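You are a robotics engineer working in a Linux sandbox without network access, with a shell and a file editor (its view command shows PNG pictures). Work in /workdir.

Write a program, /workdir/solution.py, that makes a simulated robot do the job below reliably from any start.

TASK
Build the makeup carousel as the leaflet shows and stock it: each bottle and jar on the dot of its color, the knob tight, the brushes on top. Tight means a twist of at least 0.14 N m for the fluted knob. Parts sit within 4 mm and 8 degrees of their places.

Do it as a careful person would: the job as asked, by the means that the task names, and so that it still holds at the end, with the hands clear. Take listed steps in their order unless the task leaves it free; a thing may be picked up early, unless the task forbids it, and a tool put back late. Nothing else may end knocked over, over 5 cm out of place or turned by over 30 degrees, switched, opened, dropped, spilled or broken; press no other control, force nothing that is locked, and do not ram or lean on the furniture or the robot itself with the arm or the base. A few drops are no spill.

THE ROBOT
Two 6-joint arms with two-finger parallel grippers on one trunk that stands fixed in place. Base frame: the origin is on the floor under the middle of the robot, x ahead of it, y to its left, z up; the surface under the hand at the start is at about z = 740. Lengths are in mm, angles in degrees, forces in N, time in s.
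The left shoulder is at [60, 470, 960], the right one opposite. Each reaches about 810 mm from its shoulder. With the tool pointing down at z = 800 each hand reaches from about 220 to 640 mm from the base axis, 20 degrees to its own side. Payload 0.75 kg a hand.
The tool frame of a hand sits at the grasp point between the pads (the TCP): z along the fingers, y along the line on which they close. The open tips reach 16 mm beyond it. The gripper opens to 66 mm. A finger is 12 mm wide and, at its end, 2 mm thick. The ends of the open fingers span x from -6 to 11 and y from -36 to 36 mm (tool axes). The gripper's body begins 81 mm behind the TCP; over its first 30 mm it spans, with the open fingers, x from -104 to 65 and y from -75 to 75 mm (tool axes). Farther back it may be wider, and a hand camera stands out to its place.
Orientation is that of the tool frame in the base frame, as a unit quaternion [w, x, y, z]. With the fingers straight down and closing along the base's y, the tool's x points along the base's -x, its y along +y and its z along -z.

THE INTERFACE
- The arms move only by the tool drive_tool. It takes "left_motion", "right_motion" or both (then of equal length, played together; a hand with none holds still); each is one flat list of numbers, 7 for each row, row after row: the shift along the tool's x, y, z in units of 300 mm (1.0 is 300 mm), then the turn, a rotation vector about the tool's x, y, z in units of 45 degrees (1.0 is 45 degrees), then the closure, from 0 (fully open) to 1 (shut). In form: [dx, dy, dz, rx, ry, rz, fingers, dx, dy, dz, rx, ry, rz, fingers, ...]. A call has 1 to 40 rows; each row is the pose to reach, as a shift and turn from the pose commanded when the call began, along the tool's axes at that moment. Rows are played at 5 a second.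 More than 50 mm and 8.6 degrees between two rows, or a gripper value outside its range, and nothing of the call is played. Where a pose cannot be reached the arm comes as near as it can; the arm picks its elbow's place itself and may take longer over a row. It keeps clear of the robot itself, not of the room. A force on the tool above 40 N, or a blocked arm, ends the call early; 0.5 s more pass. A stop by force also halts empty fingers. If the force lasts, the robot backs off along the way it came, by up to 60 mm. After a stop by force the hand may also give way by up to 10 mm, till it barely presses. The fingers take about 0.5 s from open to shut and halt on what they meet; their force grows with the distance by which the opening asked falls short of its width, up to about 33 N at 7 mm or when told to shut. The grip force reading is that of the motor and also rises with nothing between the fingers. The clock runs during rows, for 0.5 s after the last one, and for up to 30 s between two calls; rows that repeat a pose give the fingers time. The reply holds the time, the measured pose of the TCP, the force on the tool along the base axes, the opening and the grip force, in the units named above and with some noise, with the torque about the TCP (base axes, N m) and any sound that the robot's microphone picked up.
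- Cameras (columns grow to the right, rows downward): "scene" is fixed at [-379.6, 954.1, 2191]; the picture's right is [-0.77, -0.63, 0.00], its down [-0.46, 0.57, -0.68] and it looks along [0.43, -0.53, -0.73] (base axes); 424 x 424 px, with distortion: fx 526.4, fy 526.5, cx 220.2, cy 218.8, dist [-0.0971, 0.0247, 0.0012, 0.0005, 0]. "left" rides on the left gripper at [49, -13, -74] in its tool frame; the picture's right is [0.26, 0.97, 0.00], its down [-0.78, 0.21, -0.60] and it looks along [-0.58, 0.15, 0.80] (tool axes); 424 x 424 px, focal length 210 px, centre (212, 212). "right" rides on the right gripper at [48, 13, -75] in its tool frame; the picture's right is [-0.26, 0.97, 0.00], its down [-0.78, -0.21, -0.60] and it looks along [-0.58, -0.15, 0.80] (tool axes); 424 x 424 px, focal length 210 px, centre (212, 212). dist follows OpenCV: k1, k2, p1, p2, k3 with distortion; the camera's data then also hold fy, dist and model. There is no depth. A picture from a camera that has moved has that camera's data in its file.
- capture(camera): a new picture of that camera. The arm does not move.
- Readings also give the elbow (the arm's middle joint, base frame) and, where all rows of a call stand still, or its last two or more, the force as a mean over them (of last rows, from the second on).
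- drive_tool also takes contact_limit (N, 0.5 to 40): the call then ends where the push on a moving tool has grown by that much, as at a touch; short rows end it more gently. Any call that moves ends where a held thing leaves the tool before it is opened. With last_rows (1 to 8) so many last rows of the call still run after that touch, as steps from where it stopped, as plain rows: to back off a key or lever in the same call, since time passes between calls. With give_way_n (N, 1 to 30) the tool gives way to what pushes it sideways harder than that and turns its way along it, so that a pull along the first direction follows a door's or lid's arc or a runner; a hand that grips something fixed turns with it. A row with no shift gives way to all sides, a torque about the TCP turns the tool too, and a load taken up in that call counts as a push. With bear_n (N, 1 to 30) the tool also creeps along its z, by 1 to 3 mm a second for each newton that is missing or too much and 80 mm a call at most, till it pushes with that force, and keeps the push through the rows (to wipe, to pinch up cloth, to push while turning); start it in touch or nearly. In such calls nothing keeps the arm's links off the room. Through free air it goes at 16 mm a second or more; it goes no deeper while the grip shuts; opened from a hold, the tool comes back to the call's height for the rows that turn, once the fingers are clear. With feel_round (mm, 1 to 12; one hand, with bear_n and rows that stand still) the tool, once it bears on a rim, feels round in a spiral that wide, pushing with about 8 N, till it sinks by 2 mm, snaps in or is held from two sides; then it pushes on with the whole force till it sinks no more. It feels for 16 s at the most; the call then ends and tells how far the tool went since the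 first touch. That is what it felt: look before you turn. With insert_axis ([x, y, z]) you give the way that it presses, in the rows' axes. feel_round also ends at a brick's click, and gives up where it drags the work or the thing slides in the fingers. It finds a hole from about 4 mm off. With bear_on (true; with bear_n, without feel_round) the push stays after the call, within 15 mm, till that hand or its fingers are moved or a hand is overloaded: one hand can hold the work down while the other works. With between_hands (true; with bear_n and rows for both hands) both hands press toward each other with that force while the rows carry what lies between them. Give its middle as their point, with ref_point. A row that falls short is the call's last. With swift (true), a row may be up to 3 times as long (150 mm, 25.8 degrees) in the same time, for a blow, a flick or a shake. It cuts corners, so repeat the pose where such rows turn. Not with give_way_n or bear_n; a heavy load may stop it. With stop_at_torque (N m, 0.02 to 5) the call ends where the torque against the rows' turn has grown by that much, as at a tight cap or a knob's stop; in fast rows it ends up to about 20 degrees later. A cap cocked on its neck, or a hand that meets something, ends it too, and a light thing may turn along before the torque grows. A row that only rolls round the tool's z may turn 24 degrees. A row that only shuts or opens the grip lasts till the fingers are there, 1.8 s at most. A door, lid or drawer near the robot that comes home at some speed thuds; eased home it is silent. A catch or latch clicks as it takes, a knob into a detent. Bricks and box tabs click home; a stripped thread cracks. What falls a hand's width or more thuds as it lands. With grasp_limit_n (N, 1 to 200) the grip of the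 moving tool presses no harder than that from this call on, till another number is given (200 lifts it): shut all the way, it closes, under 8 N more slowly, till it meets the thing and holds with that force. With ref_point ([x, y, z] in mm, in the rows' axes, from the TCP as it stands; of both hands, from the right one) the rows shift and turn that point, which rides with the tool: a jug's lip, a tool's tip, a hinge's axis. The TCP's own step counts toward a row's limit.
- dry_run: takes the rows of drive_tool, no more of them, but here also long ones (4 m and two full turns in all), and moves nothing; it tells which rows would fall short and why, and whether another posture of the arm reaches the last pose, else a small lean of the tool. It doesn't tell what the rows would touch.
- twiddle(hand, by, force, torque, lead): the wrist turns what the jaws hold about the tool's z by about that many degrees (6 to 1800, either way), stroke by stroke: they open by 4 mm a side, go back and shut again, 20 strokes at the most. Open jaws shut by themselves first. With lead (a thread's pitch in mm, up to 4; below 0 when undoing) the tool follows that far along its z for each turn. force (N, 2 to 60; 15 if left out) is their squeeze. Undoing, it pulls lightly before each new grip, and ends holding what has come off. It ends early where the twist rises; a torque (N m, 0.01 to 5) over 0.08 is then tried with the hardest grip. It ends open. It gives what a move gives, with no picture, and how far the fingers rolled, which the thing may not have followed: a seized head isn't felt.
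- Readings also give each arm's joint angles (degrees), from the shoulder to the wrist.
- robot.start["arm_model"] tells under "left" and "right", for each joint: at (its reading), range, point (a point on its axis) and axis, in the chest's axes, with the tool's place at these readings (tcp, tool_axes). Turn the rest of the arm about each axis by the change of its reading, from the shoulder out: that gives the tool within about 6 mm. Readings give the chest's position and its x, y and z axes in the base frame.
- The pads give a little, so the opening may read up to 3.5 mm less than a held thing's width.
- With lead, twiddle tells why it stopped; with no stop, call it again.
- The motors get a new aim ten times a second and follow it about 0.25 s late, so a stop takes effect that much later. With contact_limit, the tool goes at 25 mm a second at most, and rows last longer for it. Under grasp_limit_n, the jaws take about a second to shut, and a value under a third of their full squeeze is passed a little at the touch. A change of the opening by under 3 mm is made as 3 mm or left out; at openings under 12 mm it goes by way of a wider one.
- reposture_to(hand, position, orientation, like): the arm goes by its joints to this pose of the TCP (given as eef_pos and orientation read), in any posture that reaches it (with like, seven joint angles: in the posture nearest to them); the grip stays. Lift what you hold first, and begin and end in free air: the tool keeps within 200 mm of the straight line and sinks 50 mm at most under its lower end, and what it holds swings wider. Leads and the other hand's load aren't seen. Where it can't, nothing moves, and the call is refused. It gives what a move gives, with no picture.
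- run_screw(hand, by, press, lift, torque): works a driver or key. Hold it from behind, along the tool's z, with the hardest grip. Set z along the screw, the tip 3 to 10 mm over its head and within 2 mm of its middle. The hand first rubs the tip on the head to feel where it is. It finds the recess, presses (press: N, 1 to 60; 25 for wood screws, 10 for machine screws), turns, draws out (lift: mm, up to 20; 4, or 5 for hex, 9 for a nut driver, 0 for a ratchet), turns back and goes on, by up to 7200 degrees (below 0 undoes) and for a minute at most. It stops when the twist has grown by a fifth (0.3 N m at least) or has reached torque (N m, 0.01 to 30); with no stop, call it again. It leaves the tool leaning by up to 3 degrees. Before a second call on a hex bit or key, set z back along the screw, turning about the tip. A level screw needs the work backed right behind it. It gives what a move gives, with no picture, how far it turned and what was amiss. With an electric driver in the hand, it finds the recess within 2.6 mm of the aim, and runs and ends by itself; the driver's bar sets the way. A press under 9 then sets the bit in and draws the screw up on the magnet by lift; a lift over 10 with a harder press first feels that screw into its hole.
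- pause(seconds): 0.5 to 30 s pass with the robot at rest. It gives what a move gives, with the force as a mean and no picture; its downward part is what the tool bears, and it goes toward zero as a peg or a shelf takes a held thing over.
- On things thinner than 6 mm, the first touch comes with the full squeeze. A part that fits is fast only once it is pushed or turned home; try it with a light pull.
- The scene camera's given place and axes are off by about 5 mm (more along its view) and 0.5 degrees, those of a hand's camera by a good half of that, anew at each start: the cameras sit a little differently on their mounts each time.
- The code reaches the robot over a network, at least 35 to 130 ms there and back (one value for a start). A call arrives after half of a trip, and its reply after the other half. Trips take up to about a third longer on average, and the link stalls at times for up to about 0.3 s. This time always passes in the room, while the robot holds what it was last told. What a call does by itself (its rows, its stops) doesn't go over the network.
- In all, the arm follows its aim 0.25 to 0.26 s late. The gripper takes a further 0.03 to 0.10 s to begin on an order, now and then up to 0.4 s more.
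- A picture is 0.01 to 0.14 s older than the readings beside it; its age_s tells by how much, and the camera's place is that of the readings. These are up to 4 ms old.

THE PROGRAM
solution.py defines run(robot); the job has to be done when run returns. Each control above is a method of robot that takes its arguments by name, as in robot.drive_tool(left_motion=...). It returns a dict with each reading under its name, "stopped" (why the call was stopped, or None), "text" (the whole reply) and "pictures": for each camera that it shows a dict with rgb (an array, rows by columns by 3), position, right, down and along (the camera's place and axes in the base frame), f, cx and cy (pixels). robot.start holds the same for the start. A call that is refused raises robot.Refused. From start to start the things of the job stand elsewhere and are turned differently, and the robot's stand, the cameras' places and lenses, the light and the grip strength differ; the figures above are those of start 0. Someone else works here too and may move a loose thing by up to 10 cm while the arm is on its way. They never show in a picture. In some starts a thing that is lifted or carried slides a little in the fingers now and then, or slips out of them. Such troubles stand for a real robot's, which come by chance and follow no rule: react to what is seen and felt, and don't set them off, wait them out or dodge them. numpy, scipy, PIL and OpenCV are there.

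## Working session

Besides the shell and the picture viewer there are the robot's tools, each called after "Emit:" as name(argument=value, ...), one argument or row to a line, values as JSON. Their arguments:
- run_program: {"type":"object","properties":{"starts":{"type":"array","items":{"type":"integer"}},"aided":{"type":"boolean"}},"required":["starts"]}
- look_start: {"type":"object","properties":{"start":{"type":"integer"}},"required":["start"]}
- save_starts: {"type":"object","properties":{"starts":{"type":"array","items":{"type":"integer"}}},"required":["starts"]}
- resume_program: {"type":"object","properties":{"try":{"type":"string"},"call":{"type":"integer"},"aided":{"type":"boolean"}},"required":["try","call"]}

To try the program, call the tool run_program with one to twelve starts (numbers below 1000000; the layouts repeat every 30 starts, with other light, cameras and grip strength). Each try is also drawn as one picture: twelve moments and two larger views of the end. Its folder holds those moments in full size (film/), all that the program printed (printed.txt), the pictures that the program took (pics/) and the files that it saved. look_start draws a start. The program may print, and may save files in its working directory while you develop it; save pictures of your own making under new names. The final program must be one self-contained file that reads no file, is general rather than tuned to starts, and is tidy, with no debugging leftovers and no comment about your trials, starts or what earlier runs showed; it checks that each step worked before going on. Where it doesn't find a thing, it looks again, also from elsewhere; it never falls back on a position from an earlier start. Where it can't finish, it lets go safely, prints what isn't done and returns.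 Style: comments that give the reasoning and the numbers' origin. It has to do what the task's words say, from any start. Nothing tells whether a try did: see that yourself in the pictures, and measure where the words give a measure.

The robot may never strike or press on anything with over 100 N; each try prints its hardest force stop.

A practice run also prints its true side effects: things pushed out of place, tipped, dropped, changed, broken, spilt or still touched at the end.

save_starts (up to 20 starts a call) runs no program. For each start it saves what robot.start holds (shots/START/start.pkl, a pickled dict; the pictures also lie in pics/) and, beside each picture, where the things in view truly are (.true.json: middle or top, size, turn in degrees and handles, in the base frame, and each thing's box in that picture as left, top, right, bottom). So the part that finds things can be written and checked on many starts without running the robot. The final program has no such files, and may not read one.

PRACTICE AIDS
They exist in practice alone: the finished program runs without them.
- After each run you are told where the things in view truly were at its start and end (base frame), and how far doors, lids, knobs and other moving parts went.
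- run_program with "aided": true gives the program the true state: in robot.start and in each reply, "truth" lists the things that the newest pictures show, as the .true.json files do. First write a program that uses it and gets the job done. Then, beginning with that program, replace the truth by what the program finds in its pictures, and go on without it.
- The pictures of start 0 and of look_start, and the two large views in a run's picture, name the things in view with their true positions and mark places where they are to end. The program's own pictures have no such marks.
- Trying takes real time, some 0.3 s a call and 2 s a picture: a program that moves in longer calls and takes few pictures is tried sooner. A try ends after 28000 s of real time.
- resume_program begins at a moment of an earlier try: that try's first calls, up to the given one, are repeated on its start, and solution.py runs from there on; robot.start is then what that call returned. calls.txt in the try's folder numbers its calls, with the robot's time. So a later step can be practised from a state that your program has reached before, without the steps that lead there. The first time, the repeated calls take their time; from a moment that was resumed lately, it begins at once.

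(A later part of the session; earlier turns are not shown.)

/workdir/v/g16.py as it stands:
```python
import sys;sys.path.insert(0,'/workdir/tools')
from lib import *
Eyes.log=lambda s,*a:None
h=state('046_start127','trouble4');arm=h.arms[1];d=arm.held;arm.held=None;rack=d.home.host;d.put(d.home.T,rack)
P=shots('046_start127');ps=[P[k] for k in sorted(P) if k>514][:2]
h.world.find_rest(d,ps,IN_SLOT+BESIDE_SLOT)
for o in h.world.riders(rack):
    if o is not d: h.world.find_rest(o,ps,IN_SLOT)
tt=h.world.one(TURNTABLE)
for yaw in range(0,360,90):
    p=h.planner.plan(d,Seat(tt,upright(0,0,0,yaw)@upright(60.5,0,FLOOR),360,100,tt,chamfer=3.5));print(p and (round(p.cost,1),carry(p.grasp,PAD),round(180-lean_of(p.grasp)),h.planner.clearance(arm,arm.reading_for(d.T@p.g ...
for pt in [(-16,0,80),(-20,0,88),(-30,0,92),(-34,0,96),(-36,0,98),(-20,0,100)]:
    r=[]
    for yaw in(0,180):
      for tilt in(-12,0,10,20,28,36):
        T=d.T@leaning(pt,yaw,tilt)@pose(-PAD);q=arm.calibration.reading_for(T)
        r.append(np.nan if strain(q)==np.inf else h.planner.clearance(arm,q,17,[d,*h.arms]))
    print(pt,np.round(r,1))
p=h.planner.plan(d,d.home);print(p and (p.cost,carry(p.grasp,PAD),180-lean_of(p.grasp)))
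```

```bash
cd /workdir; cat src/i_world.py; cat v/g16.py; cat dev/res.py dev/crook.py
```

```text
# ------------------------------------------------------------------------- the world model

class Thing:
    """A part and where it is: on the table, on another thing, or in a hand (its parent)."""

    def __init__(self, kind, T, parent=None):
        self.kind, self.name = kind, kind.name
        self.seat = None   # where it has been built in
        self.home = None   # for a part that cannot stand by itself: where it can be put back
        self.lean = np.eye(4)   # how it leans there, off the pose T in which the fingers will have it
        self.origin = None   # where on the table it was last taken from
        self.tried = []    # the tool's poses in which it could not be taken
        self.put(T, parent)

    def put(self, T, parent=None):
        self.parent = parent
        self.local = T if parent is None else inverse(parent.T) @ T

    @contextlib.contextmanager
    def supposed(self, T):
        """For planning ahead: meanwhile it is taken to be at T."""
        before = self.parent, self.local
        self.put(T)
        yield
        self.parent, self.local = before

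    def slide(self, T):
        """Moves it toward a pose as far as it goes by sliding and turning on what it rests on."""
        level = unturned(self.T)
        d = offset(self.T @ level, T @ level)
        self.put(shifted(spun(self.T, d[5]), (*d[:2], 0)), self.parent)

    @property
    def T(self):
        return self.local if self.parent is None else self.parent.T @ self.local

    @property
    def spot(self):
        return self.T[:2, 3]

    @property
    def lies(self):
        return lean_of(self.T) > 45

    @property
    def inverted(self):
        return lean_of(self.T) > 135

    @property
    def ball(self):
        """The middle and the radius of a ball that holds it."""
        return carry(self.T, UP * self.kind.height / 2), np.hypot(self.kind.radius, self.kind.height / 2)

    @property
    def disc(self):
        """The middle and the radius of the patch of table that it takes up."""
        middle, radius = self.ball
        return middle[:2], radius if self.lies else self.kind.radius

    def depth(self, T):
        """How far the fingertips of a tool at T reach below its top."""
        return carry(self.T, self.kind.balls[:, :3])[:, 2].max() - carry(T, PAD)[2] + 9


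class Seat(collections.namedtuple("Seat", "host local period entry guide play chamfer",
                                  defaults=(0, 0.0, None, 1.3, 6.5))):
    """A place where a part is to go: its pose on a host (None for the table), after what turn the
    part fits again (0: any), how far above the seat it first touches, the thing to aim by, from
    how far aside the part still finds its way in, and how deep it may sink on a miss."""

    @property
    def T(self):
        return self.local if self.host is None else self.host.T @ self.local

    @property
    def inside(self):
        """Below this height, the part is past the chamfers."""
        return self.entry - min(self.chamfer, self.entry / 2)

    def turned(self, degrees):
        return self._replace(local=self.local @ upright(0, 0, 0, degrees))


class Table:
    """Where the table top is bare, as two pictures at least show, and where something tall stands."""
    CELL = 5.0
    CORNER = np.array([100.0, -850.0])

    def __init__(self, pictures, things):
        cells = np.moveaxis(np.mgrid[:170, :340], 0, -1) * self.CELL + self.CORNER
        votes = np.zeros(cells.shape[:2], int)
        for p in pictures:
            points = carry(inverse(p.camera), np.insert(cells, 2, TABLE_Z, axis=-1))
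            pixels = p.project(points)
            shown = p.shows(pixels) & (points[..., 2] > 50)
            u, v = np.moveaxis(np.rint(pixels).astype(int) * shown[..., None], -1, 0)
            votes += shown & (likeness(p.tints[v, u], "table") > 0.5)
        known = np.any([np.linalg.norm(cells - t.spot, axis=-1) < t.kind.radius + 12 for t in things], 0)
        speck = np.ones((3, 3), np.uint8)
        other = cv2.morphologyEx((~known & (votes < 2)).astype(np.uint8), cv2.MORPH_OPEN, speck)
        # Toward the robot the table just ends. Elsewhere the leaflet or a wall stands in the way.
        tall = (~known & (votes < 1) & ((cells[..., 0] > 480) | (cells[..., 1] < -560))).astype(np.uint8)
        tall = cv2.morphologyEx(tall, cv2.MORPH_OPEN, np.ones((7, 7), np.uint8))
        self.bare, self.open = (cv2.distanceTransform(1 - m, cv2.DIST_L2, 5) * self.CELL for m in (other, tall))

    def read(self, layer, points):
        i = np.clip(np.rint((points[..., :2] - self.CORNER) / self.CELL).astype(int), 0, np.array(layer.shape) - 1)
        return layer[i[..., 0], i[..., 1]]

    def room(self, spots):
        """How far the table reaches round each spot."""
        return self.read(self.bare, spots)

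    def distance(self, points):
        """How far points are from the walls and the leaflet, which is 270 mm high."""
        apart = self.read(self.open, points)
        return np.where(points[:, 1] < -560, apart, np.maximum(apart, points[:, 2] - 1020))


def room_to_stand(balls):
    """How far balls are from the robot's plate, and from the wide foot and the tower of each arm.
    The sizes are those at which dry_run finds the way barred."""
    x, y, z, radius = balls.T
    off_axis = np.hypot(x - 60, np.abs(y) - 470)
    parts = ((x - 172, z - 835), (off_axis - 109, z - 895), (off_axis - 76, z - 1020))
    return (np.max(parts, 1) - radius).min()


class World:
    """All that is known of the things on the table."""

    def __init__(self):
        self.things = []
        self.table = None

    def loose(self):
        return [t for t in self.things if t.parent is None]

    def clearance(self, balls, apart=(), enough=30.0):
        """The least distance between balls and anything but the table top and the things apart."""
        least = min(enough, room_to_stand(balls), (self.table.distance(balls[:, :3]) - balls[:, 3]).min())
        for thing in self.things:
            if thing not in apart:
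                middle, radius = thing.ball
                near = balls[np.linalg.norm(balls[:, :3] - middle, axis=1) - balls[:, 3] < radius + least]
                if len(near):
                    gaps = thing.kind.shape.distance(carry(inverse(thing.T @ thing.lean), near[:, :3])) - near[:, 3]
                    least = min(least, gaps.min())
        return least

    def one(self, kind):
        return self.all(kind)[0]

    def all(self, kind):
        return [t for t in self.things if t.kind is kind]

    def riders(self, thing):
        return [t for t in self.things if t.parent is thing]

    def shape(self, thing):
        """What a thing is looked for by. The rack is mostly hidden by its dividers, so they count
        too. So does the turntable's column, which is much nearer to a camera above."""
        if thing.kind is EMPTY_RACK:
            return rack_shape([t.local @ t.lean for t in self.riders(thing)])
        if any(t.kind is COLUMN and t.seat for t in self.riders(thing)):
            return thing.kind.shape.joined(COLUMN.shape, FLOOR)
        return thing.kind.shape

    def in_the_way(self, thing, camera):
        """The shapes, with their poses in the camera's frame, that may hide some of a thing."""
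        def cone(t):
            middle, radius = t.ball
            ray = middle - camera[:3, 3]
            return unit(ray), np.arcsin(min(1.0, radius / norm(ray)))

        (way, width), back = cone(thing), inverse(camera)
        return [(t.kind.shape, back @ t.T) for t in self.things
                if t is not thing and not (t.parent is thing and thing.kind is EMPTY_RACK)
                and np.arccos(np.clip(cone(t)[0] @ way, -1, 1)) < cone(t)[1] + width]

    def best_views(self, thing, pictures):
        weights = [thing.kind.colour_score(p, thing.spot[None], 2)[1][0] for p in pictures]
        return [pictures[i] for i in np.argsort(weights)[::-1] if weights[i] > 0.1]

    def find_turn(self, thing, pictures, turns, span, pivot=None):
        """Gives a thing the one of some turns at which its edges best agree with the pictures."""
        poses = [spun(thing.T, by, pivot) for by in turns]
        if pictures and len(poses) > 1:
            shape = self.shape(thing)
            scores = [[score for score, _ in p.search(shape, inverse(p.camera) @ poses, span)] for p in pictures]
            thing.put(poses[np.sum(scores, 0).argmax()], thing.parent)

    def find_rest(self, divider, pictures, rests):
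        """Gives a divider the one of some rests that the pictures show. Returns whether they show any."""
        poses, scores = [divider.home.T @ rest @ lean for rest, lean in rests], 0
        for p in pictures:
            results = p.search(DIVIDER.shape, inverse(p.camera) @ poses, 1, self.in_the_way(divider, p.camera))
            scores += np.array([score for score, _ in results]) / len(pictures)
        scores[0] *= 1.1   # in doubt, it stands as it should
        if scores.max() < 7.5:   # of 12 at the most; its neighbours' edges alone give up to 7
            return False
        rest, divider.lean = rests[scores.argmax()]
        divider.put(divider.home.T @ rest, divider.parent)
        return True

    def sight(self, thing, picture, span, spreads=(6, 6, 6, 2, 2, 5)):
        """Fits a thing to a picture, up to span pixels from where it is expected. The spreads of
        its pose hold in the base's axes."""
        shape, others = self.shape(thing), self.in_the_way(thing, picture.camera)
        expected = inverse(picture.camera) @ thing.T
        (_, start), = picture.search(shape, [expected], span, others)
        return picture.fit(shape, expected, firmness(spreads, unturned(thing.T)), others, start=start)

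    def sight_among(self, thing, picture, poses, span, prior):
        """The best fit of a thing near any of many poses."""
        shape, others = self.shape(thing), self.in_the_way(thing, picture.camera)
        poses = inverse(picture.camera) @ poses
        results = picture.search(shape, poses, span, others)
        best = np.argsort([-score for score, _ in results])[:6]
        return max((picture.fit(shape, poses[i], prior, others, start=results[i][1]) for i in best), key=evidence)

    def locate(self, thing, pictures, least=0.2, lost=False):
        """Puts a thing where the pictures best show one on the table, if they do so with the least
        merit. Returns whether they do. One that is lost may also have toppled."""
        kind, before, offers = thing.kind, thing.T, []
        others = [t for t in self.things if thing not in (t, t.parent)]
        taken = [(t.disc[0], t.kind.radius) for t in others if t.T[2, 3] < TABLE_Z + 30]
        if lost:   # a gold cap must not pass for the knob, nor the leaflet for the column
            pictures = [p.without(others) for p in pictures]
        ways = [(kind, [np.eye(4)])] + TOPPLED.get(kind, []) * lost + [(RACK, QUARTERS)] * (kind is EMPTY_RACK)
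        for finder, rests in ways:
            turns = np.arange(0, max(kind.period, 1) if finder is kind else 90, min(6, 300 / kind.radius))
            spots = [(score, spot) for score, spot in finder.likely_spots(pictures, taken, 5, before[:2, 3])
                     if not lost or self.table.room(spot) > 12]
            for (score, spot), rest in itertools.product(spots, rests):
                if score > max(0.25, 0.6 * spots[0][0]):
                    thing.put(upright(*spot, TABLE_Z) @ rest)
                    views = self.best_views(thing, pictures)[:3]
                    self.find_turn(thing, views[:2], turns, finder.doubt, (*spot, 0))
                    fits = [self.sight(thing, p, finder.doubt) for p in views]
                    merit = score * np.mean([fit.match for fit in fits] or [0]) ** 2
                    if merit < least:
                        continue
                    if lost:
                        thing.slide(views[0].camera @ fits[0].T)
                    if lost and kind in TOPPLED:
                        # Its edges alone hardly tell one end from the other. Its paints do, and
                        # that it cannot lie within a neighbour.
                        merit *= np.mean([p.paint_match(kind.shape, f.T, kind.height) for p, f in zip(views, fits)])
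                        merit *= np.clip(1.3 + self.clearance(moved_balls(thing.T, kind.balls), [thing]) / 10, 0.1, 1)
                    offers.append((merit, thing.T))
        thing.put(max(offers, key=lambda offer: offer[0], default=(0, before))[1])
        return bool(offers)

    def search(self, kinds, pictures):
        """Starts anew, with a thing of each kind that the pictures show. Returns the kinds that they don't."""
        earlier, self.things, missing = {t.kind: t.T for t in self.things}, [], []
        for kind in kinds:
            thing = Thing(kind, earlier.get(kind, np.eye(4)))
            if self.locate(thing, pictures):
                self.things.append(thing)
            else:
                missing.append(kind)
        return missing

    def dot_colours(self, pictures):
        """The tint of the dot in each of the turntable's pockets."""
        turntable, tints = self.one(TURNTABLE), []
        for at, _ in POCKETS:
            points, seen = np.c_[polygon(6, at), np.full(24, FLOOR + 0.5)], []
            for p in pictures:
                T = inverse(p.camera) @ turntable.T
                pixels = p.project(carry(T, points))
                shown = p.shows(pixels) & (carry(T, points)[:, 2] > 30)
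                for shape, where in [(TURNTABLE.shape, T), *self.in_the_way(turntable, p.camera)]:
                    shown &= shape.cast(carry(inverse(where) @ T, points), inverse(where)[:3, 3], -0.4)[0] < 0
                u, v = np.rint(pixels[shown]).astype(int).T
                seen += list(p.tints[v, u])
            tints.append(np.median(seen, 0) if seen else None)
        return tints

    def refine(self, pictures, own_fingers):
        """Fits the calibrations and the places of the things to the edges in all pictures."""
        views = {t: self.best_views(t, pictures) for t in self.things}
        for rough in (True, False):
            sightings = [Sighting(p.calibration, p.q, t, self.sight(t, p, t.kind.doubt if rough else 1))
                         for t in views for p in views[t]]
            places = {t: t.T for t in self.things}
            adjust(own_fingers + [s for s in sightings if s.fit.match > 0.55], places)
            for thing, T in places.items():
                thing.put(upright(*T[:2, 3], TABLE_Z, yaw_of(T)))

    def unpack_rack(self):
        """From now on, the dividers are things of their own."""
        rack = self.one(RACK)
        rack.kind = EMPTY_RACK
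        for slot in RACK_SLOTS:
            self.things.append(Thing(DIVIDER, rack.T @ slot, rack))
            self.things[-1].home = Seat(rack, slot, 360, 16, rack)
import sys;sys.path.insert(0,'/workdir/tools')
from lib import *
Eyes.log=lambda s,*a:None
< truncated lines 305-322 >
...8fL1v+AR6YelH5TeLE1/qfdD9X9pvfRa6Tukb5deIb3M8lD9L7hVWmv9C+ZLz5W+KT7gpZk+z4AZMczdYpbhxRODOc5jbUYJvPpwQcNfCucePFFwm9CPTw8pfU/U6lNfSk0UeXxyT8RLWeMnYmlZ+fek/0H+66n691Pkp56sz58kTP269gdz4HrHH/2izcpkvhsziZijAfc7fMVwbMILB5cR/Bv0jNPnSG+OP3fJhc+yD/tiA1vYxDbH4FgcM4x/GyaOQAyDWAYxjepitZnGaLMVO4jwNNUtwtO08DSE5B18Qv7pE/JPH5d/+rj80x1uJw0p3P2YcG+btPPyFe7eIr1Z+l7pe6Q3SK+3fqjCzndIr5JeIb1Umry+56EKd98srbX+7tnSM6Wn29wtm2W4x2c6M4eU2Xk+e3S48erDBQ1/KZx78ETBbUI/Pj2k9D1Rq099KTVR5PHJPREvZY2fiKVl5a2k/15//3f69xP1uTxh6t9qP2KjX9Z73Nz8Q+YOMyuT+W7MJGKOhs8g/n/GsQkvHFxG8G/QM06foz97yYXPsg/7YgNb2MQ2x+BYHDOMfxsmjkAMg1gGMY3qYrWZxmizGzuI8DT5FuFpaDwNKXnFO/S8Pib/9DE9u9vln253W2kI+/ba86j8yN9LPyS9xXj5enW5V3qj9AbpddL0l3o/VK89y6WXSi+WXiS9QPpmy0P16jJbmjlb06Wn2nxYZm5vvWO8zXRmDimz85j35PPy+hsXNPylcO7BEwW3Cf349JDS90StPvWl1ESRxyf3RLyUNX4ilpaVf1P6G/r7E/TvxwtTv6LPf0mYCvY007v8OZvhztxhn5X5nzaTiDkacL/DVwzHJrxwcBnBv0HPuD9/yYXPsg/7YgNb2MQ2x+BYHDOMfxsmjkAMg1hGTbHaTGO02Y8dRHha8xbhaSg8TUPyDm6Tf7pN/umj8k8flX/6iNtLQ9i3R7dHhV9bpR+SfkD6fmnn5evx2l3S66TXSK+WXim93PqhenRbLM2MggXS86TJ63seqsdr06SZsT1JukRYOk5+YXEw0/kqm53HvCdmlPiMp0uMvxTOPXii4DahH58eUvqeqNWnvpSaKPL45J6Il7LGT8TSsvKvSbcQph4nTP2iPvc3wlRiozHZ/qv5icxwZ+4wszKZ78ZMIp/n/n+MrxiOTXjh4DKCf8OfweTCZ9mHfbGBLWxim2NwLI4Zxr8NE0cghkEso6ZYbaYx2mzXd0V4mmyL8DRlPE1T8oof0fP6e/mnv9ezu1U+5la3mYawLza6XSx540HpB6Tvk94kfbf0XcbL1+3iNdK3S6+UXiZNf6n3Q3V7Y7408wlvkp4lPUN6muWhul08SfjJWn+s5BpJkc109jmkfW3eEzNK4NX3uSQXGOcePFFwm9CPTw8pfU/U6lNfSk0UeXxyT8RLWeMnYmlZ+ZelmwtrPy9MPSZ+Vml5wYXCoMt3M4MIf/RPNsPd5w6/ZfPdmEnEHA243+ErhmMTXji4jPw5TC58ln3YFxvYwia2OQbH4phh/NswcQRiGMlitZnGaGujvivC05q2CE9TwtMMJO/gw/JPH5Z/+pD804fkYz7odtMQ9sUGtjr3eFDP+Wbp+6Tvkb5ber30Wmnn5eu8d4U0s11uk75VeqH0fOuH6tzjJumZ0jOkb5Amr+95qJX3XithrT9cMsRmOjOH1GfndbcZJfDqwwXtXPpx44mC24R+fGof6XuiVp/6UmqiyOOTeyJeyho/EUvLyptJf06Y+2nBj/Z9XHBW6X8JU/9DOPRv5i+W7HjLZrgzd5hZmcx3YyYRczTgfoevGI5NeOH8WUwufJZ92Bcb2MImtjkGxwrr34aJIxDDSBarzTRGW1v1XRGeVrdFeJoUTzOUvOIH9bxukX+6Rc/uA/IxH3DbaQj7YgNbnd6W9Nwsfa/0PdIbpNdL3yl9h/Qq6RXSS6Vvk2au60Lpm6XpL/V+qE5vT5e+QXqy9ETh5XWSMZaHuvWBYRLW+v1tpjNzSJmd5/OeOhmvPlzQ8Jc6//MZxm1CPz49pMTeqNWnvpSaKPL45J6Il7LGT8TST8v/WvCVQ/+/4JQD/ylM/feCs4VFF+5lnhv+6Cv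CuOeDGe47bVYm892YScQcDbjf4SuGY9Ofx+TCZ9mHfbGBLWxim2NwrLD+bZg4Qiqx2kxjtLVZ3xXhaVVbhKc14mkWJO/gZvmnm+VT3i/f8n75mPe5/TSEfbGBLWx2ePf+eIde90pvlN4gvU76TmlmYq2SXi4Nz+li6UXSC6Rvlp4jPVv6Runp1g/VoddkaWpOx0tGS0ZIrrI81NyH+0l620xn5pAyO495Tz6jpJ1xQcNfCueec5b+k/Xj00NK3xO1+tSXUhNFHp/cE/FS1viJWPpp+Z8Lvqr18ikH/lWY+o4w9XVhyMvmNxbtYn77NpvhztxhZmUy342ZRMzRgPsdvmJ/JpMLn2Uf9sUGtrCJbZ8Tv60grH8bJo6QSqw20xht7dd3RXhaeYvwtFo8zZLkFd+n5/Ve+ZT36tndJB9zkx8jDWFfbGALm9hu/96mePveG6Xvkl4nvUZ6tfRK6eXSS6QXS98ivUB6nvQc6VnSN0pPk6a/1Puhpj86TkLN6dWSoZJBkr6Wh5r+aA+b6cwcUmbnMe+JGSXOq/8z4y+Fcw+eKOfZ+7b1kNL3RK0+9aXURJHHJ/dEvJQ1fiKWflr+L9JvCVNfLWgrTDq7lNmY+KOPCOu2CH822Qx35g4zK5P5bswkYo4G3O/+XCYXPss+7IsNbGET2xwDfA3r36YaR0g1VptpjLZu6rsiPD2yRXhaJZ5mUfIO3iNf8h75lBvlW26Uj3m3HycNYV9sYAub2OYY+aV3x/ML75JeK71G+nbpldLLpJdI3yp9i/R8aXhOb5KeJT1Depr0FOlJwsQJkrHWD1Wyo0hCzelASR8JM567Wx6Kmc7MIWV2HvOemFECr75zQbcxzj14ouA2cW6oE63viVp96kupiSKPT+6JeClr/EQsLSt/Rfp5/f1TwtTHhBlbDd8Kd28ULq2VrLYZ7swdZlYm892YScQcDX82kwufZR/2xQa2sIltjgG+hvVvU40jpBqrzTRGW9v1XWBshKeJW4Snn8HTLEte8d36/d8gn3KDfIG75GPe5cdKQ9gXG9jCJrY5xq/6Sv6wXnqt9B3St0uvkF4mfZv0rdILpedLz5W+SXqm9AzpG6SnSE8UFl4vuVYySjLc+qHGPDlAUmjz4ZlpzBxOZseRh2JGB7zycCHD3wnnHDxJzl/aynii4DahH9/5TI6zWn3qS6mJIo9P7ol4KWv8RCwtK98pva2gpbCp7T7mDOOPrhHmrRAOLZZeZDPcmTvMrEzmuzGTyJ/P5MJn2Yd9sYEtbGK7Al/D+repxBHCxGozjdHWdn1XBcZGeFqxRXhaCU9rQfIOrpcvuV4+5Tr5luvkY67146Uh7IsNbGET2xXHOaP/euHUndJ3SK+SXiG9VPo26UXSC6Vvlp4rPVt6pvR0aXhOJ0tPFAZeJxkjGSkZJrlC0t/6oYp29bQ58cw2Zh4nM+SYe0QeCn55OJHh8YR7Dr4kOD7IW8ATBbcJ/fj0kHoP/uesvpSaKPL45J6Il7LGT8TSsvIt0puEqev1vq82nOu8d5HwaZ5ktjBvps1wZ+4wszKZ7+bPaHLxWXBTbV9sYAub2K7A17D+bSpxhDCx2kxjtLVd31WBsfQFR3jKFuHp/+JpLUle8Vr5knfKp7xTvuUa+Zhr/JhpCPtiA1vYxHbisU4feGf89PdXS6+SXi69VHqx9CLpBdI3S8+Rni19o/R06anSk6VLhH3jJaMlIyRXSQZL+kl6Sy6xfijmxTPjmLmczJJj/hEzO8hDwY0MnyccdNTVkAsmf0HMDW4T3jt6SOl78r7RP1tNFHl8ck/ES1njJ2JpWfnaghbCqJYHmNmOPzpH2DVDeDRZemLBpB0TbIY7c4eZlenPaXLhs+zDvtjAFjYT8TWsf5ssjhA2VptpjLa267vAWPqBuacRnrJFeJoutqUqeQfvkC95h3zK1fItV8vHvN2Pm4awLzawhU1sH3280wav1lp6pfRy6SXSi6VvkV4gPU96jvQs6Rulp0lPlZ4kXSLMGycpllwtGSoZJOkruUzSQ9JVcoH1QzHrmPmczJRjDhKzO+CbJw9F3Te1itTXkBMmj8G6EF+G948eUvqeqNX3Xqc3LY9P7ol4KWv8RCwtK18sPV/v/WzDu/zSiQW33ztaMlxYeGVB392DbIY7c4f9WU0ufJZ92Bcb2MJmIr6G9W+TxRHCxmozjdHWdn2X9wFzLz8tYM0R4WmEp7UtecW3y5dcJZ9ylXzLlfIxV/qx0xD2xQa2sIntqo75wyEr4z/8YJn0EulbpW+Rni89T/om6VnSM6SnSU+RniTfcYJkrOQaSZHkSslASR9JL0l3SRfJ+ZIONj+efijmdDJbjnlIzPCgL5FeGvJQ1CxSZ0Peglgb60P3af7Lekjpe6JWn/pSr89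/3HJPxEtZ4ydiaXn5TOmp+nf80ZHCvEHCv0uluwsTu+rvL7QZ7v68Jhc+yz7siw1sHY2vYf3bmuII6cRqM43R1nZ9F/fQfxdZa1RwJUZ42mTxtA4k7+AK+ZIr5FMul2+5XD7mMj9+GsK+2MAWNrFd1TFb718Rbz10mfRt0rdKL5SeLz1X+ibpmdIzpG+QniI9Uevw6yXXSkZJhkuGSAZICiWXSi62me7MIWZ2JvPemFHEXA36oeAggjeDXm/6E+mpoUaRPBS5YPIXxNxYJ+Lb+Pv4jvU9UatPfSk1UV5TusHipazxE7G0rHyc/m644V6f3d2FYx0lcWHg2cKuM4ULPw+e2eTCZ9mHfbGBraPxNax/W1McIZ1YbaYx2tqu7/Lfwz9Z3MZj4f8d4WlTxdM6krziZfIll8qnXCrfcol8zCX+HdIQ9sUGtrCJ7eqO+w9/WRr/h2G3SS+SXih9s/Rc6dnSM6WnS98gPVl6YrzDu9dJxkhGSoZJrpD0l1wu6Sn5naSzzXZnHjEzNJn7xqwiODLhdaMfCv4Mer7pU6Tum1pF6mvIQ5HHIPbGehEfh/eS99X7nrZZfSk1UeTxvQ5qoa3xE7G0rPxy/R3+6LnCsjOFWW2l2winvqe//07w3CYXPss+7IuNo/E1Hf+2OpxNN1abaYy2Nuu7+B30tcW/BDHw/7BajQhPmyCe1qHkHbxNvuRt8ikXy7dcLB/zVv8eaQj7YgNb2MR2TcfWOxdvVbRIeoH0zdJzpGdL3yg9XXqq9GTpknh+6XjJaMkIyVWSwZJ+kt6SSyTdJBdKzrMZ78wlZpYmHO7wDsOVCb8bnETwaND7Tb8iPTbULFJnQ26YtSExONaN+Dq8n7y3nufeZPFEaqLI45N78njphEpYWl4eD/CvjXCrpeRE/fcJBaceaBG8i8mFz7IP+2LjaHwN69/WhLPpxmozjdHWZn2Xrylesdi35xP/b1D39p8RnjYlPK1jySu+Vb7kIvmUi+Rb3iIf8xb/LmkI+2IDW9jEdrLjf+vDW+LfGrFAep70HOlZ0jdKT5OeKj1JuiR+xh/HSYolV0uGSgZJ+kouk/SQdJVcIPmtpL3NemfGEHMx4HKHfxjOTHje4CaCT4MecPoW6bWhPpx6G3LE5DXwa1g/4vPwnvL+sl71HM1iWwuTxyf3RLzU801HsDQWay19snCmhXDqWOFSebt2pR8Hz29y4bPsw75V4WtY/7YmnE03VptpjLY267s8PvNskEd8Pah3+1fry4jwtIngaT1I3sGF8iUXyqdcIN9ygXzM+f590hD2xQa2sIntVL7DSR/Nj580ap70TdKzpGdIT5OeIj0pftq+CZKxkmskRZIrJQMlfSS9JN0lXSTnSzpI4jYDk7ltzBpiPgac7vAQw50J3xscRfBq0AtO/yI9N9SJU9tIrpj8BjE53kl8H95X3mPWrfhaHl+cbH4cuSfipazxE7GU57RdaXm7yTv+JGx8Uxj5cvAMJxc+yz7sWxW+hvVva8LZdGO1mcZoa6u+y+Myj1j+0GsyXgxqh9+yHrcIT5sAntaT5BXPly95s3zKm+VbzpOPOc+/UxrCvtjAFjaxnep3yDs4V/om6ZnSM6RvkJ4iPTHeev/1kmsloyTDJUMkAySFkkslF0suknSSnGsz2pkrzCxM5rcxc4g5GXC7w0cMhya8b3AVwa9BTzh9jPTeUC9OjSN1OeQ5iM2xnsQH4r3lfeZdBw/ACV8bX2oYRLyUNX4ilsZipe3yS58RFm4SJq4NnuPkwmfZh32rwtew/m1NOJturDbTGG1t1Xd5jHtzUIvxWFAz/HzQ21aBqRGeNlo8rUcBx44fM1c+5Rz5lnPkY97k3ysNYV9sYAub2E71e/B5vTvSM6WnS98gPVl6YrzVgeskYyQjJcMkV0j6Sy6X9JT8TtJZ0lFyjqSdzWpnvjAzMZnjxuwh5mXA8Q4vMVya8L/BWQTPBr3h9DPSg0PdOLWO1OeQUyZGx7oSX4j3l/eadx5cAC/AEvfr2hpGscZPxNJYbF27gtI5wrcJwbOcXPgs+1SHr2H925pwNt1YbaYx2tqo7/LY9hqrwfC6toeC/oudlTA1wtNGiqf1LPiE4NhxY2fLt5wlH3OWf7c0hH2xgS1sYjvMd2G/4z65UXq69FTpydIlWvePl4yWjJBcJRks6SfpLblE0k1yoeQ8yW8k+ZIzbWY7c4aZjck8N2YQMTcDrnf4ieHUhAcO7iL4NugRp6+RXhzqx6l5pE6H3DL5ENaX+ES8x7zfvPvgA7gBpoA/jknHFoBjiVgaixUKx9oG711y8c8WVouvYf3bmnA23VhtpjHa2qjv8jzhsqCebX3Qd7GlEqay9ieeGuFpI8PTBiCsr/EJwbHm42+UjznDv18awr7YwBY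2sR32+7B/88PTpKdKT5IuETaPkxRLrpYMlQyS9JVcJukh6Sq5QPJbSXvJ2ZJfSn5qs9uZN8yMTOa6MYuI+RlwvsNTDLcmfHBwGMG7Qa84/Y305FBHTu0j9TrkmMmLEMvDN+J95j0HA8AJ8ANsAYfAJjALPKuMpaX5/kynIqX5NeFrWP+2JpxNN1abSYy2Nuq7PD84x+rYvDZ4lfWwJWKqc4K9aDmqCE8bEZ42ECFWyfoanxAca3b9NP+OaQj7YgNb2MR2WrgsO83KpkgLTw9PkIyVXCMpklwpGSjpI+kl6S7pIjlf0kESl5wl+YXkdElbm+HO3GFmZTLfjZlEzNGA+x2+YufY/KtxGcG/Qc84fY705lBPTg0kdTvkmsmPENPzdehIe9/BAvACHHGM+dgwyrFrwlFYGubZrx5fw/q3NeFsurHaTGK0tVHfRa2Fc8/Mtj4L7107gqnOBfZYwFlbwUEY4WnO42kDEvI+xCpZX+MTgmP2PdMQ9sUGtrCJ7bS/m12rScG1Gxtcy6Lg2g4MrnWv4Np3Ce5Fh+DenBXcq9ODe9cYZgkfja/JpGr8rQpn043VZhKjzXbsgBoLr1ubYP0V3rN2BFNZ+zuv4taA//tZq09tWPe4trdGiKcNTMihk/chVsn6Gp/QcSy8uD85yWxhE9vpfq/67jNteHiazruTGs6mG6vNJEab7four1frF/RVjKuEqc79tbrAOWo3Wy2Vz6d5PsfvcditkeFpAxTqkcihk/chVsn62r9veLG1uWxgC5vYzuS7NZQ+02S1Urn1riXH2FRjtZnEaLMZO6BOzWt/u1qPWiKmOufXwgLnpl0TzFDYYvf1CE92hKe5h6cNU6jtpB6JHDp5H2KV/p3DC/tiA1vYxHam368h9ZmmUiuVm+9ach822zHabMYOvOb350Fv2hFMZe3v/cBzAp7vFXYfuZ9+X3c2ITz1+8o94/5wPzzG/3E7rie/UZ4D6BjkBEZajsBzBYuC3MGGIJfwWJBbeDXINfwpyD38tYBchOckjgtyFN8IchatghzGD4KcxulBjuOsIOfRIciBdAlyIr2CHMnAIGdSZDmUdLGproQ6eWo7qUcih+7fOT1hX2xgC5vYzsZ3bGh9pqnXSuXKu3b0VpUPm9yvDROjzVbsgFpf759oXQlTWft7PHViwO89z+6f38eNwX19vAnhKVtj8E8bttBzRJ08tZ3UI/E74N89vLAvNrCFTWxn63s2xD7TVGulcuNdS2dLHWeTxRDSjR1438RxlTCVtb/zJQ6y+8T98vu2KLiPG+y+cn8jPM0lPG34Qv8mPUfUyVPbiW/t3z+8sC82sIVNbGfzezbUPtPs10rl+pa6L5t57KC0EqY6p9eZdl+4P9wn7pfft4V2H7mffl+3BbzVEZ42fDzNDQGj6N+k54g6eeIVfg7hhX2xgS1sYjub37Wh95nm7ntWF1t1vmzNeFtz7GBdJUx1Lq+Wdj/8vnQP7tMEu2/cP7+Pa4P7+ojd5whPGzqe5o7g74FR9G/Sc0QM2M8jvLAvNrCFTWxn+/vmTp9pLr1nDWFLHWcrMDYRU7nuXH+/D22C+9LV7hP3i/vm929JcD83Bfd3Z4SnDRpPc0tYO+PvgVH0b5JX83MJL+yLDWxhE9u18Z1zqc80N96zhrxVjbGJmMr19uuOj3pCcD/OtPvj92m03Te/f4uD+7kxuL+PR3jaYPE094Q4JGtn/D0wiloFP5/wwr7YwBY2sV1b37vx9plGW/LtCKZmo/YnwtOGiKe5KeR0iEOydsbfA6P8nMIL+2IDW9jEdu1+/6bQZxptVW/ZxIamcq9zBU9zV8iPk9MhDsnaGX/Pzyu8sC82sIVNbNf+OUR42jS3CE/DbXy3hl3Pny7uNCSh1oj8ODkd4pB+XukJ+2IDW9jEdt2cR4SnTW+L8DTcVnG9shNz9hzD60HO4d+DHMSnBeQkPDfxlSBXcWKQuzg1yGW0CXIbPw1yHWdb7iNdzGloQt0mtUbkxzkvfiscm8IL+2IDW9jEdt2dS4SnTWuL8DTcVvl6ZVoT4TUwbwY1Mf8R1MiUF1Az47UzXw1qaU4Kamu+HdTa/DCovflZUIuTnzbeNEShBp66Tc6L3wr8b8el8MK+2MAWNrFdt+cT4WnT2bKHp00j91j99UqnZtdrtN8Karap3f64gFpur+n+UlDjnRfUfJ8S1IC3DmrCfxzUiP8qbaxpqEI/EefFbwX+NzENx6Twwr7YwBY2sV335xThadPYUsPTVHqkmsa9zt718t7BV4Jewn8Legv/u4BeQ+85/HLQg/j1oCexZdCj+P2gZ/En1sOYLs40ZOG8+K3A/yamQZzY8Si8sC82sIXN+rtmEZ42/i17/lbTuNfZ8+ezk9tvnMJvBf43MQ3ixOT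e/JzDC/tiA1vYxHZ9nVNd9O7n/juWy1tlfMgkHhjhaV3jaeMVcIeYBnFicm/UM/h5hxf2xQa2sInt+jqvqHe/sW8V+JB5vjrC07rE08Yt+HDgDrk36hmoEfNzDy/siw1sYRPb9XluUe9+Y964rtmpp4zwtG7ip+niSi4J54kPB+5QI0bdrf+ehBf2xQa2sNkQrmHUu9+Yt2z6XE0XT+siv58upuSa8NvB+eLDgTv0MriPHl7YFxvYwia26/v8HOej3v3GuUV4mvpW+VrVZf1puniSi4I/zm8I540PB+543CO8sC82sIVNbNf3+R2RKLff+LYIT1PfKq5V3fZHpYsluSrEOPDL+S3h/PHhHHfCC/tiA1vYxHZ9n19lifC0cW0Rnqa+8d3qtn8/XRzJZSFuTKwD/5zfFL8O6Qn7YgNb2MR2fZ/fZyXC08azRXgabsvm9Uolx9/0hFwc8WNiHvjp/Lb49Qgv7IsNbGET2/V9flVLhKeNY8sePjSNeHld4mnTFOobyMkRRyb2gb/u1yS8eI7nWLOFTWzX9/lVLxGe5v4W+afhtrrC06Yr1IxR50BuzuPJfw2uS3hhX2y4rZjZru/zq1kiPM3tLcLTcFtd4GnTFupwqR2j3oEcHXFlvzbhhX2xgS1sYru+zy+5RHiauxvXN8LT1LdsXq+q8DQSehuox6WGjLoHcnV+fcIL+2IDW9jEdn2fX2oS4WlublzfbHFMNYX7ndr1Sg9PI0HoF6PHgbpcasmof/BrFF7YFxvYwia26/v8Ur0GEZ7m4sb1zRbHVFO439Vfr8zwNJIKoQeXvjF6HajPpabMr1N4YV9sYAub2K7v8wtzDSI8zbWN65stjqnGfr/5btmtP00XJxqzwGtALy79Y/Q8+HXalZawLzawhU1s1/f5hb0GEZ7m0sb1zbznp6x8SxO53xXXK1v+aSRHC1wx8BvQk0sf2ZF55OGFfbGBLWxiu77PL51rEOFprmxc3/R9rhbyucrK1xZ89dCmJnK/+X7ZwtNIqhJi8cSPWPPQm+v8ZQ+kJeyLDWxh88gsiYYt1V+Dxv5+NYaNaxweI1ocmi8sXWyY2vLA+oK2++5rAvc7vWv1WTyNpDohv0lMnjgSax9iJH7dwgv7YgNb2MR2fZ9fptcgO/0yR0u0ZW/jeqaOEfmlE4ShUwvKy2caprY8QBx1dcJzHOFpzXgaSU1CzQh5TmLzxJPAD7924YV9sYEtbGK7vs8vG9fg1AOLJXMkU4WboyX9JMn5Tx1TWx0lpflVY2yiRFvqG9crOUb02d3dYqgtDwyXXzrOMLXVgdm65wst11/x/EZ4WhOeRpJMqMPjeSLfSYweX8yvX3hhX2xgC5vYru/zy9Y1+Od98yTTCvqmxM+/LsiPTAie3QqpDmNTwdvafMdqe6vNc8Bu9Rjh82jISZ2re9tVWHq5YSp+Krn+/NI5n3l+IzytCk8jSUWobaYejxoS8p6sa/0ahhf2xQa2sInt+j6/bF6DmuZHtStlzV8OHhqm4qey9vfn1qVqjE0Fb0vzaw9bs22vrje+f3U1qCcG96aNxWbKy+OGqfiphbtHSlPfP6PK5zfC00Q8jSRVoV8EnOC3mloSYoR+HcOLxxenmi1sYru+zy/b1yBxvumkHR3N9/H39eQCnkswFT+VtT/xVH9md1WLscnx9miMLc2v2n9NlLDvWC5vfP/PYgTxF9YM/M75vWltmIqfytp/0o5Buoeja3x+IzxNDweasoAP+FzUOnt93sjgWoYX9sUGtrCJ7fo+v9q4Bvw776PH5M6199Tf15Pt/eU99hrIj4Pn9UCVGJsoqfm06cQLUnnH6moL873C2KyMEVxjrjXX3NcMxwX3po39/vE7WNGDmvz5bcp4GklY4Zli/UpMkHUQuWu/nuGFfbGBLWwe/bw2VAl7DSrO0z/bNVhH/jx4X1vaOpMcFXl/f1aPqxJjEyUVnzZ8vKA0P7kvi9Tl+5zt42EvESNWBjUWm4JYdqlhqv/OVe5BTeX59We4aeEpvzXpYkBTF1+3drf8Cn0k1AH5sxNe2Bcb2MJmrtyXsNfg6PP0mNy5ge/T1nJU5P2ppeI5rQ5jEyWZTxs+XpCKL5sLGJBs4/tXYIQL18BrLNZV24Oa6vNb8Ww0FTzltybd9z8SF64hzxj1P752PT0tcR/tTLOVa/clzDWo6TyrslMVxiZKKj5t2HhBcl+2qIoa2Vzc+N6VfyP8vKrvQQ17XyvuaWPHU55RntV03/9ITk/pfU9V2BcbuXhfwlyDVM4z7DVN5sOGiRek6stW9mFL8xtGTCDsVtV3rboHtWLNH/a+Jt7L3MXT6q+L96Oc8L/1EOm+/5Gk9i6nKrl8X8Jcg1TOM51rWhNmJvNPq5KafNnKNbLJYgOl+Q0bK47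e+K5H/LDENX8697Xqe5mLeNrqM34758HzVlEPke67H0k4/ycVyfX7kuo1SPU8w17TmjAzFZ/zaEnMy9S0f82xgcJ2uTFrLnHje1aNHene16rvZW7jqf+uVq6HSPfdjyRz/6cqfyiX70uq1yDV8wx7TZNhZiox0arzMuH3r9i3clygAlNrGzcytc/+lde2mT6/1d/LXMLTI9ck8bmoXA+R3rsfSeb+T03+UH2fT21eg1TPM51rmpqvmCxnXzkvk87+Ne/b0PG0wkblOqpMnt+a72Uu4CmbX5Oj7+3R+BpJdiSs/5PMH8pFSS0vnvp5hr+mqcYyU5HS/PT3r2rfVG00hO3I+jZbz2/197KwXe7g6Wfv7Wd/OyPJjoTzf5L7NLkoya9BuPNM55pmC68y2T9VzG6omJrsNyGd+1rTvcy1+HKqv52RZCZh/J/Gel+SXYOw55nONc3lraF8/9p4fmu6l7m6ZfrbGUntvMv1/b3r6hrU5TWNtrrbonsZbdEWbdEWbdEWbdEWbdEWbdEWbdEWbdEWbdEWbdEWbdEWbdEWbY1nW7g2+I8Foxb0vUb/m9Wsz4irRi4YcskxsdiQX+v/blgw6wtFQ/sMGzZgxIJZX+k3tM/Ika06B3++6PsTF1y3oPXgYwd/fsgNx2qHafq/WV+6csCAosv7DR3QZ8SCyxYMPnnwKR1jUxcMbjVtQZcFrTt+ruMx+kPrGfHj225/9vDX3hqV/7Upn5Z0avfLHXyFjjfesKCPvsXnR10xaPCoBTNmNS/qM+qKAcP6DVjQ8bvX9P3R/wAHkEOS'

def run(robot):
    def body(robot):
        job=load_state(zlib.decompress(base64.b64decode(STATE)),robot);w=job.world;tt=w.one(TURNTABLE)
        for arm in job.arms: arm.note(arm.reply)
        d=job.arms[1].held
        seats=[Seat(tt,upright(0,0,0,yaw)@upright(60.5,0,FLOOR),360,100,tt,chamfer=3.5) for yaw in range(0,360,90)]
        seats=[s for s in seats if all(norm(s.T[:2,3]-t.spot)>20 for t in w.all(DIVIDER) if t.seat)]
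        job.recover(d);s=min(seats,key=lambda s:getattr(job.planner.plan(d,s),'cost',99));job.persist(job.fit,d,s)
        job.fit_all([t for t in w.all(DIVIDER) if not t.seat],[x for x in seats if x is not s]);job.leave();print(job.undone())
    harness(robot,body)
def tell(job,robot,thing):
    r=robot.capture(camera='scene');rack=thing.home.host
    tr=[t['centre'] for t in r.get('truth') or [] if t['name']=='divider']
    job.log('TRUTH',tr,'MODEL',[carry(t.T@t.lean,(0,0,50)).round() for t in job.world.all(DIVIDER)])
def run(robot):
    def body(robot):
        rs=np.random.RandomState(int(abs(np.asarray(robot.start['pictures']['scene']['rgb']).sum()))%10**6)
        todo=[1]
        class Slippy(Job):
            def pick(s,thing,plan):
                if thing.kind is DIVIDER: tell(s,robot,thing)
                Job.pick(s,thing,plan)
                if thing.kind is DIVIDER and thing not in todo:
                    todo.append(thing);arm=plan.arm;T=arm.T
                    out=thing.T[:3,0]*np.sign(thing.T[:2,0]@(thing.spot-SHOULDER[arm.side][:2]))
                    sh=rs.choice([0,1,1,1,-.6])*rs.uniform(8,28);le=rs.choice([-4,4]);s.log('TEST drop',round(sh),le)
                    arm.line(raised(T,22),10)
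                    lean=thing.T@pose(R=turn(0,le))@inverse(thing.T)
                    arm.line(shifted(lean@arm.T,out*sh),8)
                    arm.line(raised(arm.T,-4),8,free=False)
                    arm.open_to(arm.gap+14);arm.held=None
                    try: arm.line(raised(arm.T,50),20)
                    finally: arm.held=thing;arm.shut()
                    raise Trouble('the %s slipped out of the fingers'%thing.name)
        Slippy.__qualname__='Slippy';globals()['Slippy']=Slippy
        job=Slippy(robot)
        for phase in (job.build,job.leave):
            try: phase()
            except Trouble as trouble: print("Giving up: %s."%trouble)
        print("Not done: "+"; ".join(job.undone()) if job.undone() else "The carousel is built and stocked.")
    harness(robot,body)
```

```bash
cd /workdir; cat v/g16.py | cut -c1-250; cat tools/lib.py | cut -c1-220; ls runs | tail -20; ls runs/050_start127; grep -n "IN_SLOT\|BESIDE_SLOT\|def in_slot" -A8 src/c_parts.py
```

```text
import sys;sys.path.insert(0,'/workdir/tools')
from lib import *
Eyes.log=lambda s,*a:None
h=state('046_start127','trouble4');arm=h.arms[1];d=arm.held;arm.held=None;rack=d.home.host;d.put(d.home.T,rack)
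P=shots('046_start127');ps=[P[k] for k in sorted(P) if k>514][:2]
h.world.find_rest(d,ps,IN_SLOT+BESIDE_SLOT)
for o in h.world.riders(rack):
    if o is not d: h.world.find_rest(o,ps,IN_SLOT)
tt=h.world.one(TURNTABLE)
for yaw in range(0,360,90):
    p=h.planner.plan(d,Seat(tt,upright(0,0,0,yaw)@upright(60.5,0,FLOOR),360,100,tt,chamfer=3.5));print(p and (round(p.cost,1),carry(p.grasp,PAD),round(180-lean_of(p.grasp)),h.planner.clearance(arm,arm.reading_for(d.T@p.grasp),17,[d])))
for pt in [(-16,0,80),(-20,0,88),(-30,0,92),(-34,0,96),(-36,0,98),(-20,0,100)]:
    r=[]
    for yaw in(0,180):
      for tilt in(-12,0,10,20,28,36):
        T=d.T@leaning(pt,yaw,tilt)@pose(-PAD);q=arm.calibration.reading_for(T)
        r.append(np.nan if strain(q)==np.inf else h.planner.clearance(arm,q,17,[d,*h.arms]))
    print(pt,np.round(r,1))
p=h.planner.plan(d,d.home);print(p and (p.cost,carry(p.grasp,PAD),180-lean_of(p.grasp)))
import sys,pickle,glob,time,json
sys.path.insert(0,'/workdir/tools')
from mont import mont
exec(compile(''.join(open(f).read() for f in sorted(glob.glob('/workdir/src/*.py'))),'/workdir/v/all.py','exec'))
open('/workdir/v/all.py','w').write(''.join(open(f).read() for f in sorted(glob.glob('/workdir/src/*.py'))))
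np.set_printoptions(linewidth=200,suppress=True,precision=2)
def draw(p,items,size=620,box=None,gamma=.8):
    px=np.vstack([p.outline(m[s],T)[0] for sh,T in items for m,s in [p.visible(sh,T)]]+[np.zeros((0,2))])
    if box is None: c=(px.min(0)+px.max(0))/2;r=(px.max(0)-px.min(0)).max()/2+8
    else: c=np.array(box[:2],float);r=box[2]
    z=size/2/r;M=np.array([[z,0,size/2-z*c[0]],[0,z,size/2-z*c[1]]])
    im=cv2.warpAffine((255*(np.asarray(p.data['rgb'])[...,::-1]/255)**gamma).astype('u1'),M,(size,size),flags=cv2.INTER_CUBIC)
    for q in px: cv2.circle(im,tuple(np.rint((q*z+M[:,2])*16).astype(int)),14,(0,0,255),-1,cv2.LINE_AA,4)
    return im
def survey_pictures(L):
    cal={s:Calibration(s) for s in SHOULDER};P=[];S0=[]
    for side in cal:
        S=[s for s in L["shots"] if s[0]==side];d=dict(S[0][3]["pictures"][side]);d["rgb"]=np.mean([s[3]["pictures"][side]["rgb"] for s in S],0)
        f=Picture(d,None,None).fit(fingers_shape(S[0][2]),inverse(camera_mount(side)),firmness(Calibration.SPREAD[12:]),reaches=(24,16,10,6,4,3,2,1.5,1.5))
        S0.append(Sighting(cal[side],S[0][1],None,f))
    adjust(S0,{})
    for side,q,gap,r in L["shots"]:
        p=Picture(r["pictures"][side],cal[side],q);p.cover_fingers(gap);P.append(p)
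    return cal,P,S0
def load(run):
    f=open(f'/workdir/runs/{run}/log.pkl','rb');x=pickle.load(f);n=int(run.split('start')[1])
    if isinstance(x,dict): return dict(x,n=n)
    L=dict(log=[x],states={},base=0,n=n)
    while 1:
        try: x=pickle.load(f)
        except Exception: return L
        L['states'].update(x) if isinstance(x,dict) else L['log'].append(x)
def truth(L):
    out={}
    for n,kw,r in L['log']:
        for t in r.get('truth') or []: out[(t['name'],*t['centre'])]=t
    return list(out.values())
exec(open('/workdir/dev/spy.py').read())
def state(run,key): return load_state(load(run)['states'][key][1],None)
def shots(run,h=None):
    """{call number: Picture} with the calibration of the run's last state"""
    L=load(run);h=h or load_state(list(L['states'].values())[-1][1],None);cal={a.side:a.calibration for a in h.arms};out={};last=L['log'][0][2]
    for i,(n,kw,r) in enumerate(L['log']):
        if n=='capture' and kw['camera']!='scene':
            s=kw['camera'];p=Picture(r['pictures'][s],cal[s],read_joints(s,last));p.gap=last[s+'_finger_gap'];p.cover_fingers(p.gap);out[i+L['base']]=p
        elif 'time' in r and 'left_eef_pos' in r: last=r
    return out
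def bgr(p): return np.asarray(p.data['rgb'])[...,::-1].astype('u1').copy()
045_start120
045_start121
045_start122
045_start123
045_start124
045_start125
045_start126
045_start127
045_start128
045_start129
046_start105
046_start113
046_start121
046_start124
046_start127
046_start128
047_start127
048_start127
049_start127
050_start127
calls.txt
film
film.png
log.pkl
log.txt
pics
printed.txt
solution.py
114:def in_slot(shift):
115-    """How a divider rests that has fallen back so far toward one end of its slot, which is 90 mm long
116-    and 16 mm deep: one corner reaches the floor, and the lower edge rides on the slot's end."""
117-    corner, slope = np.array([-44 * np.sign(shift), 0, 0]), heading((89 - abs(shift), 16))
118-    return pose(corner + (shift, 0, 0), turn(1, -np.sign(shift) * slope)) @ pose(-corner)
119-
120-
121-# Where a divider that has fallen back may stand, from its proper place, and how it leans on top of
122-# that: in its slot, by the 6 degrees that this allows; or beside the slot, against a neighbour.
123:IN_SLOT = [(in_slot(shift), pose(R=turn(0, lean)))
124-           for shift, lean in itertools.product(sorted(range(-40, 41, 4), key=abs), (0, -6, 6))]
125:BESIDE_SLOT = [(pose((x, y, 16), turn(0, way * lean)), np.eye(4))
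126-               for x, y, lean, way in itertools.product(range(-30, 31, 5), (-8, -4, 4, 8), range(9, 25, 3), (1, -1))]
127-
128-
129-def rack_shape(dividers=()):
130-    s = Shape(2.93)
131-    s.block("rack", rectangle(104.3, 116.4), 0, 19.75)
132-    s.loop(rectangle(104.3, 116.4), 0)
133-    for slot in RACK_SLOTS:
```

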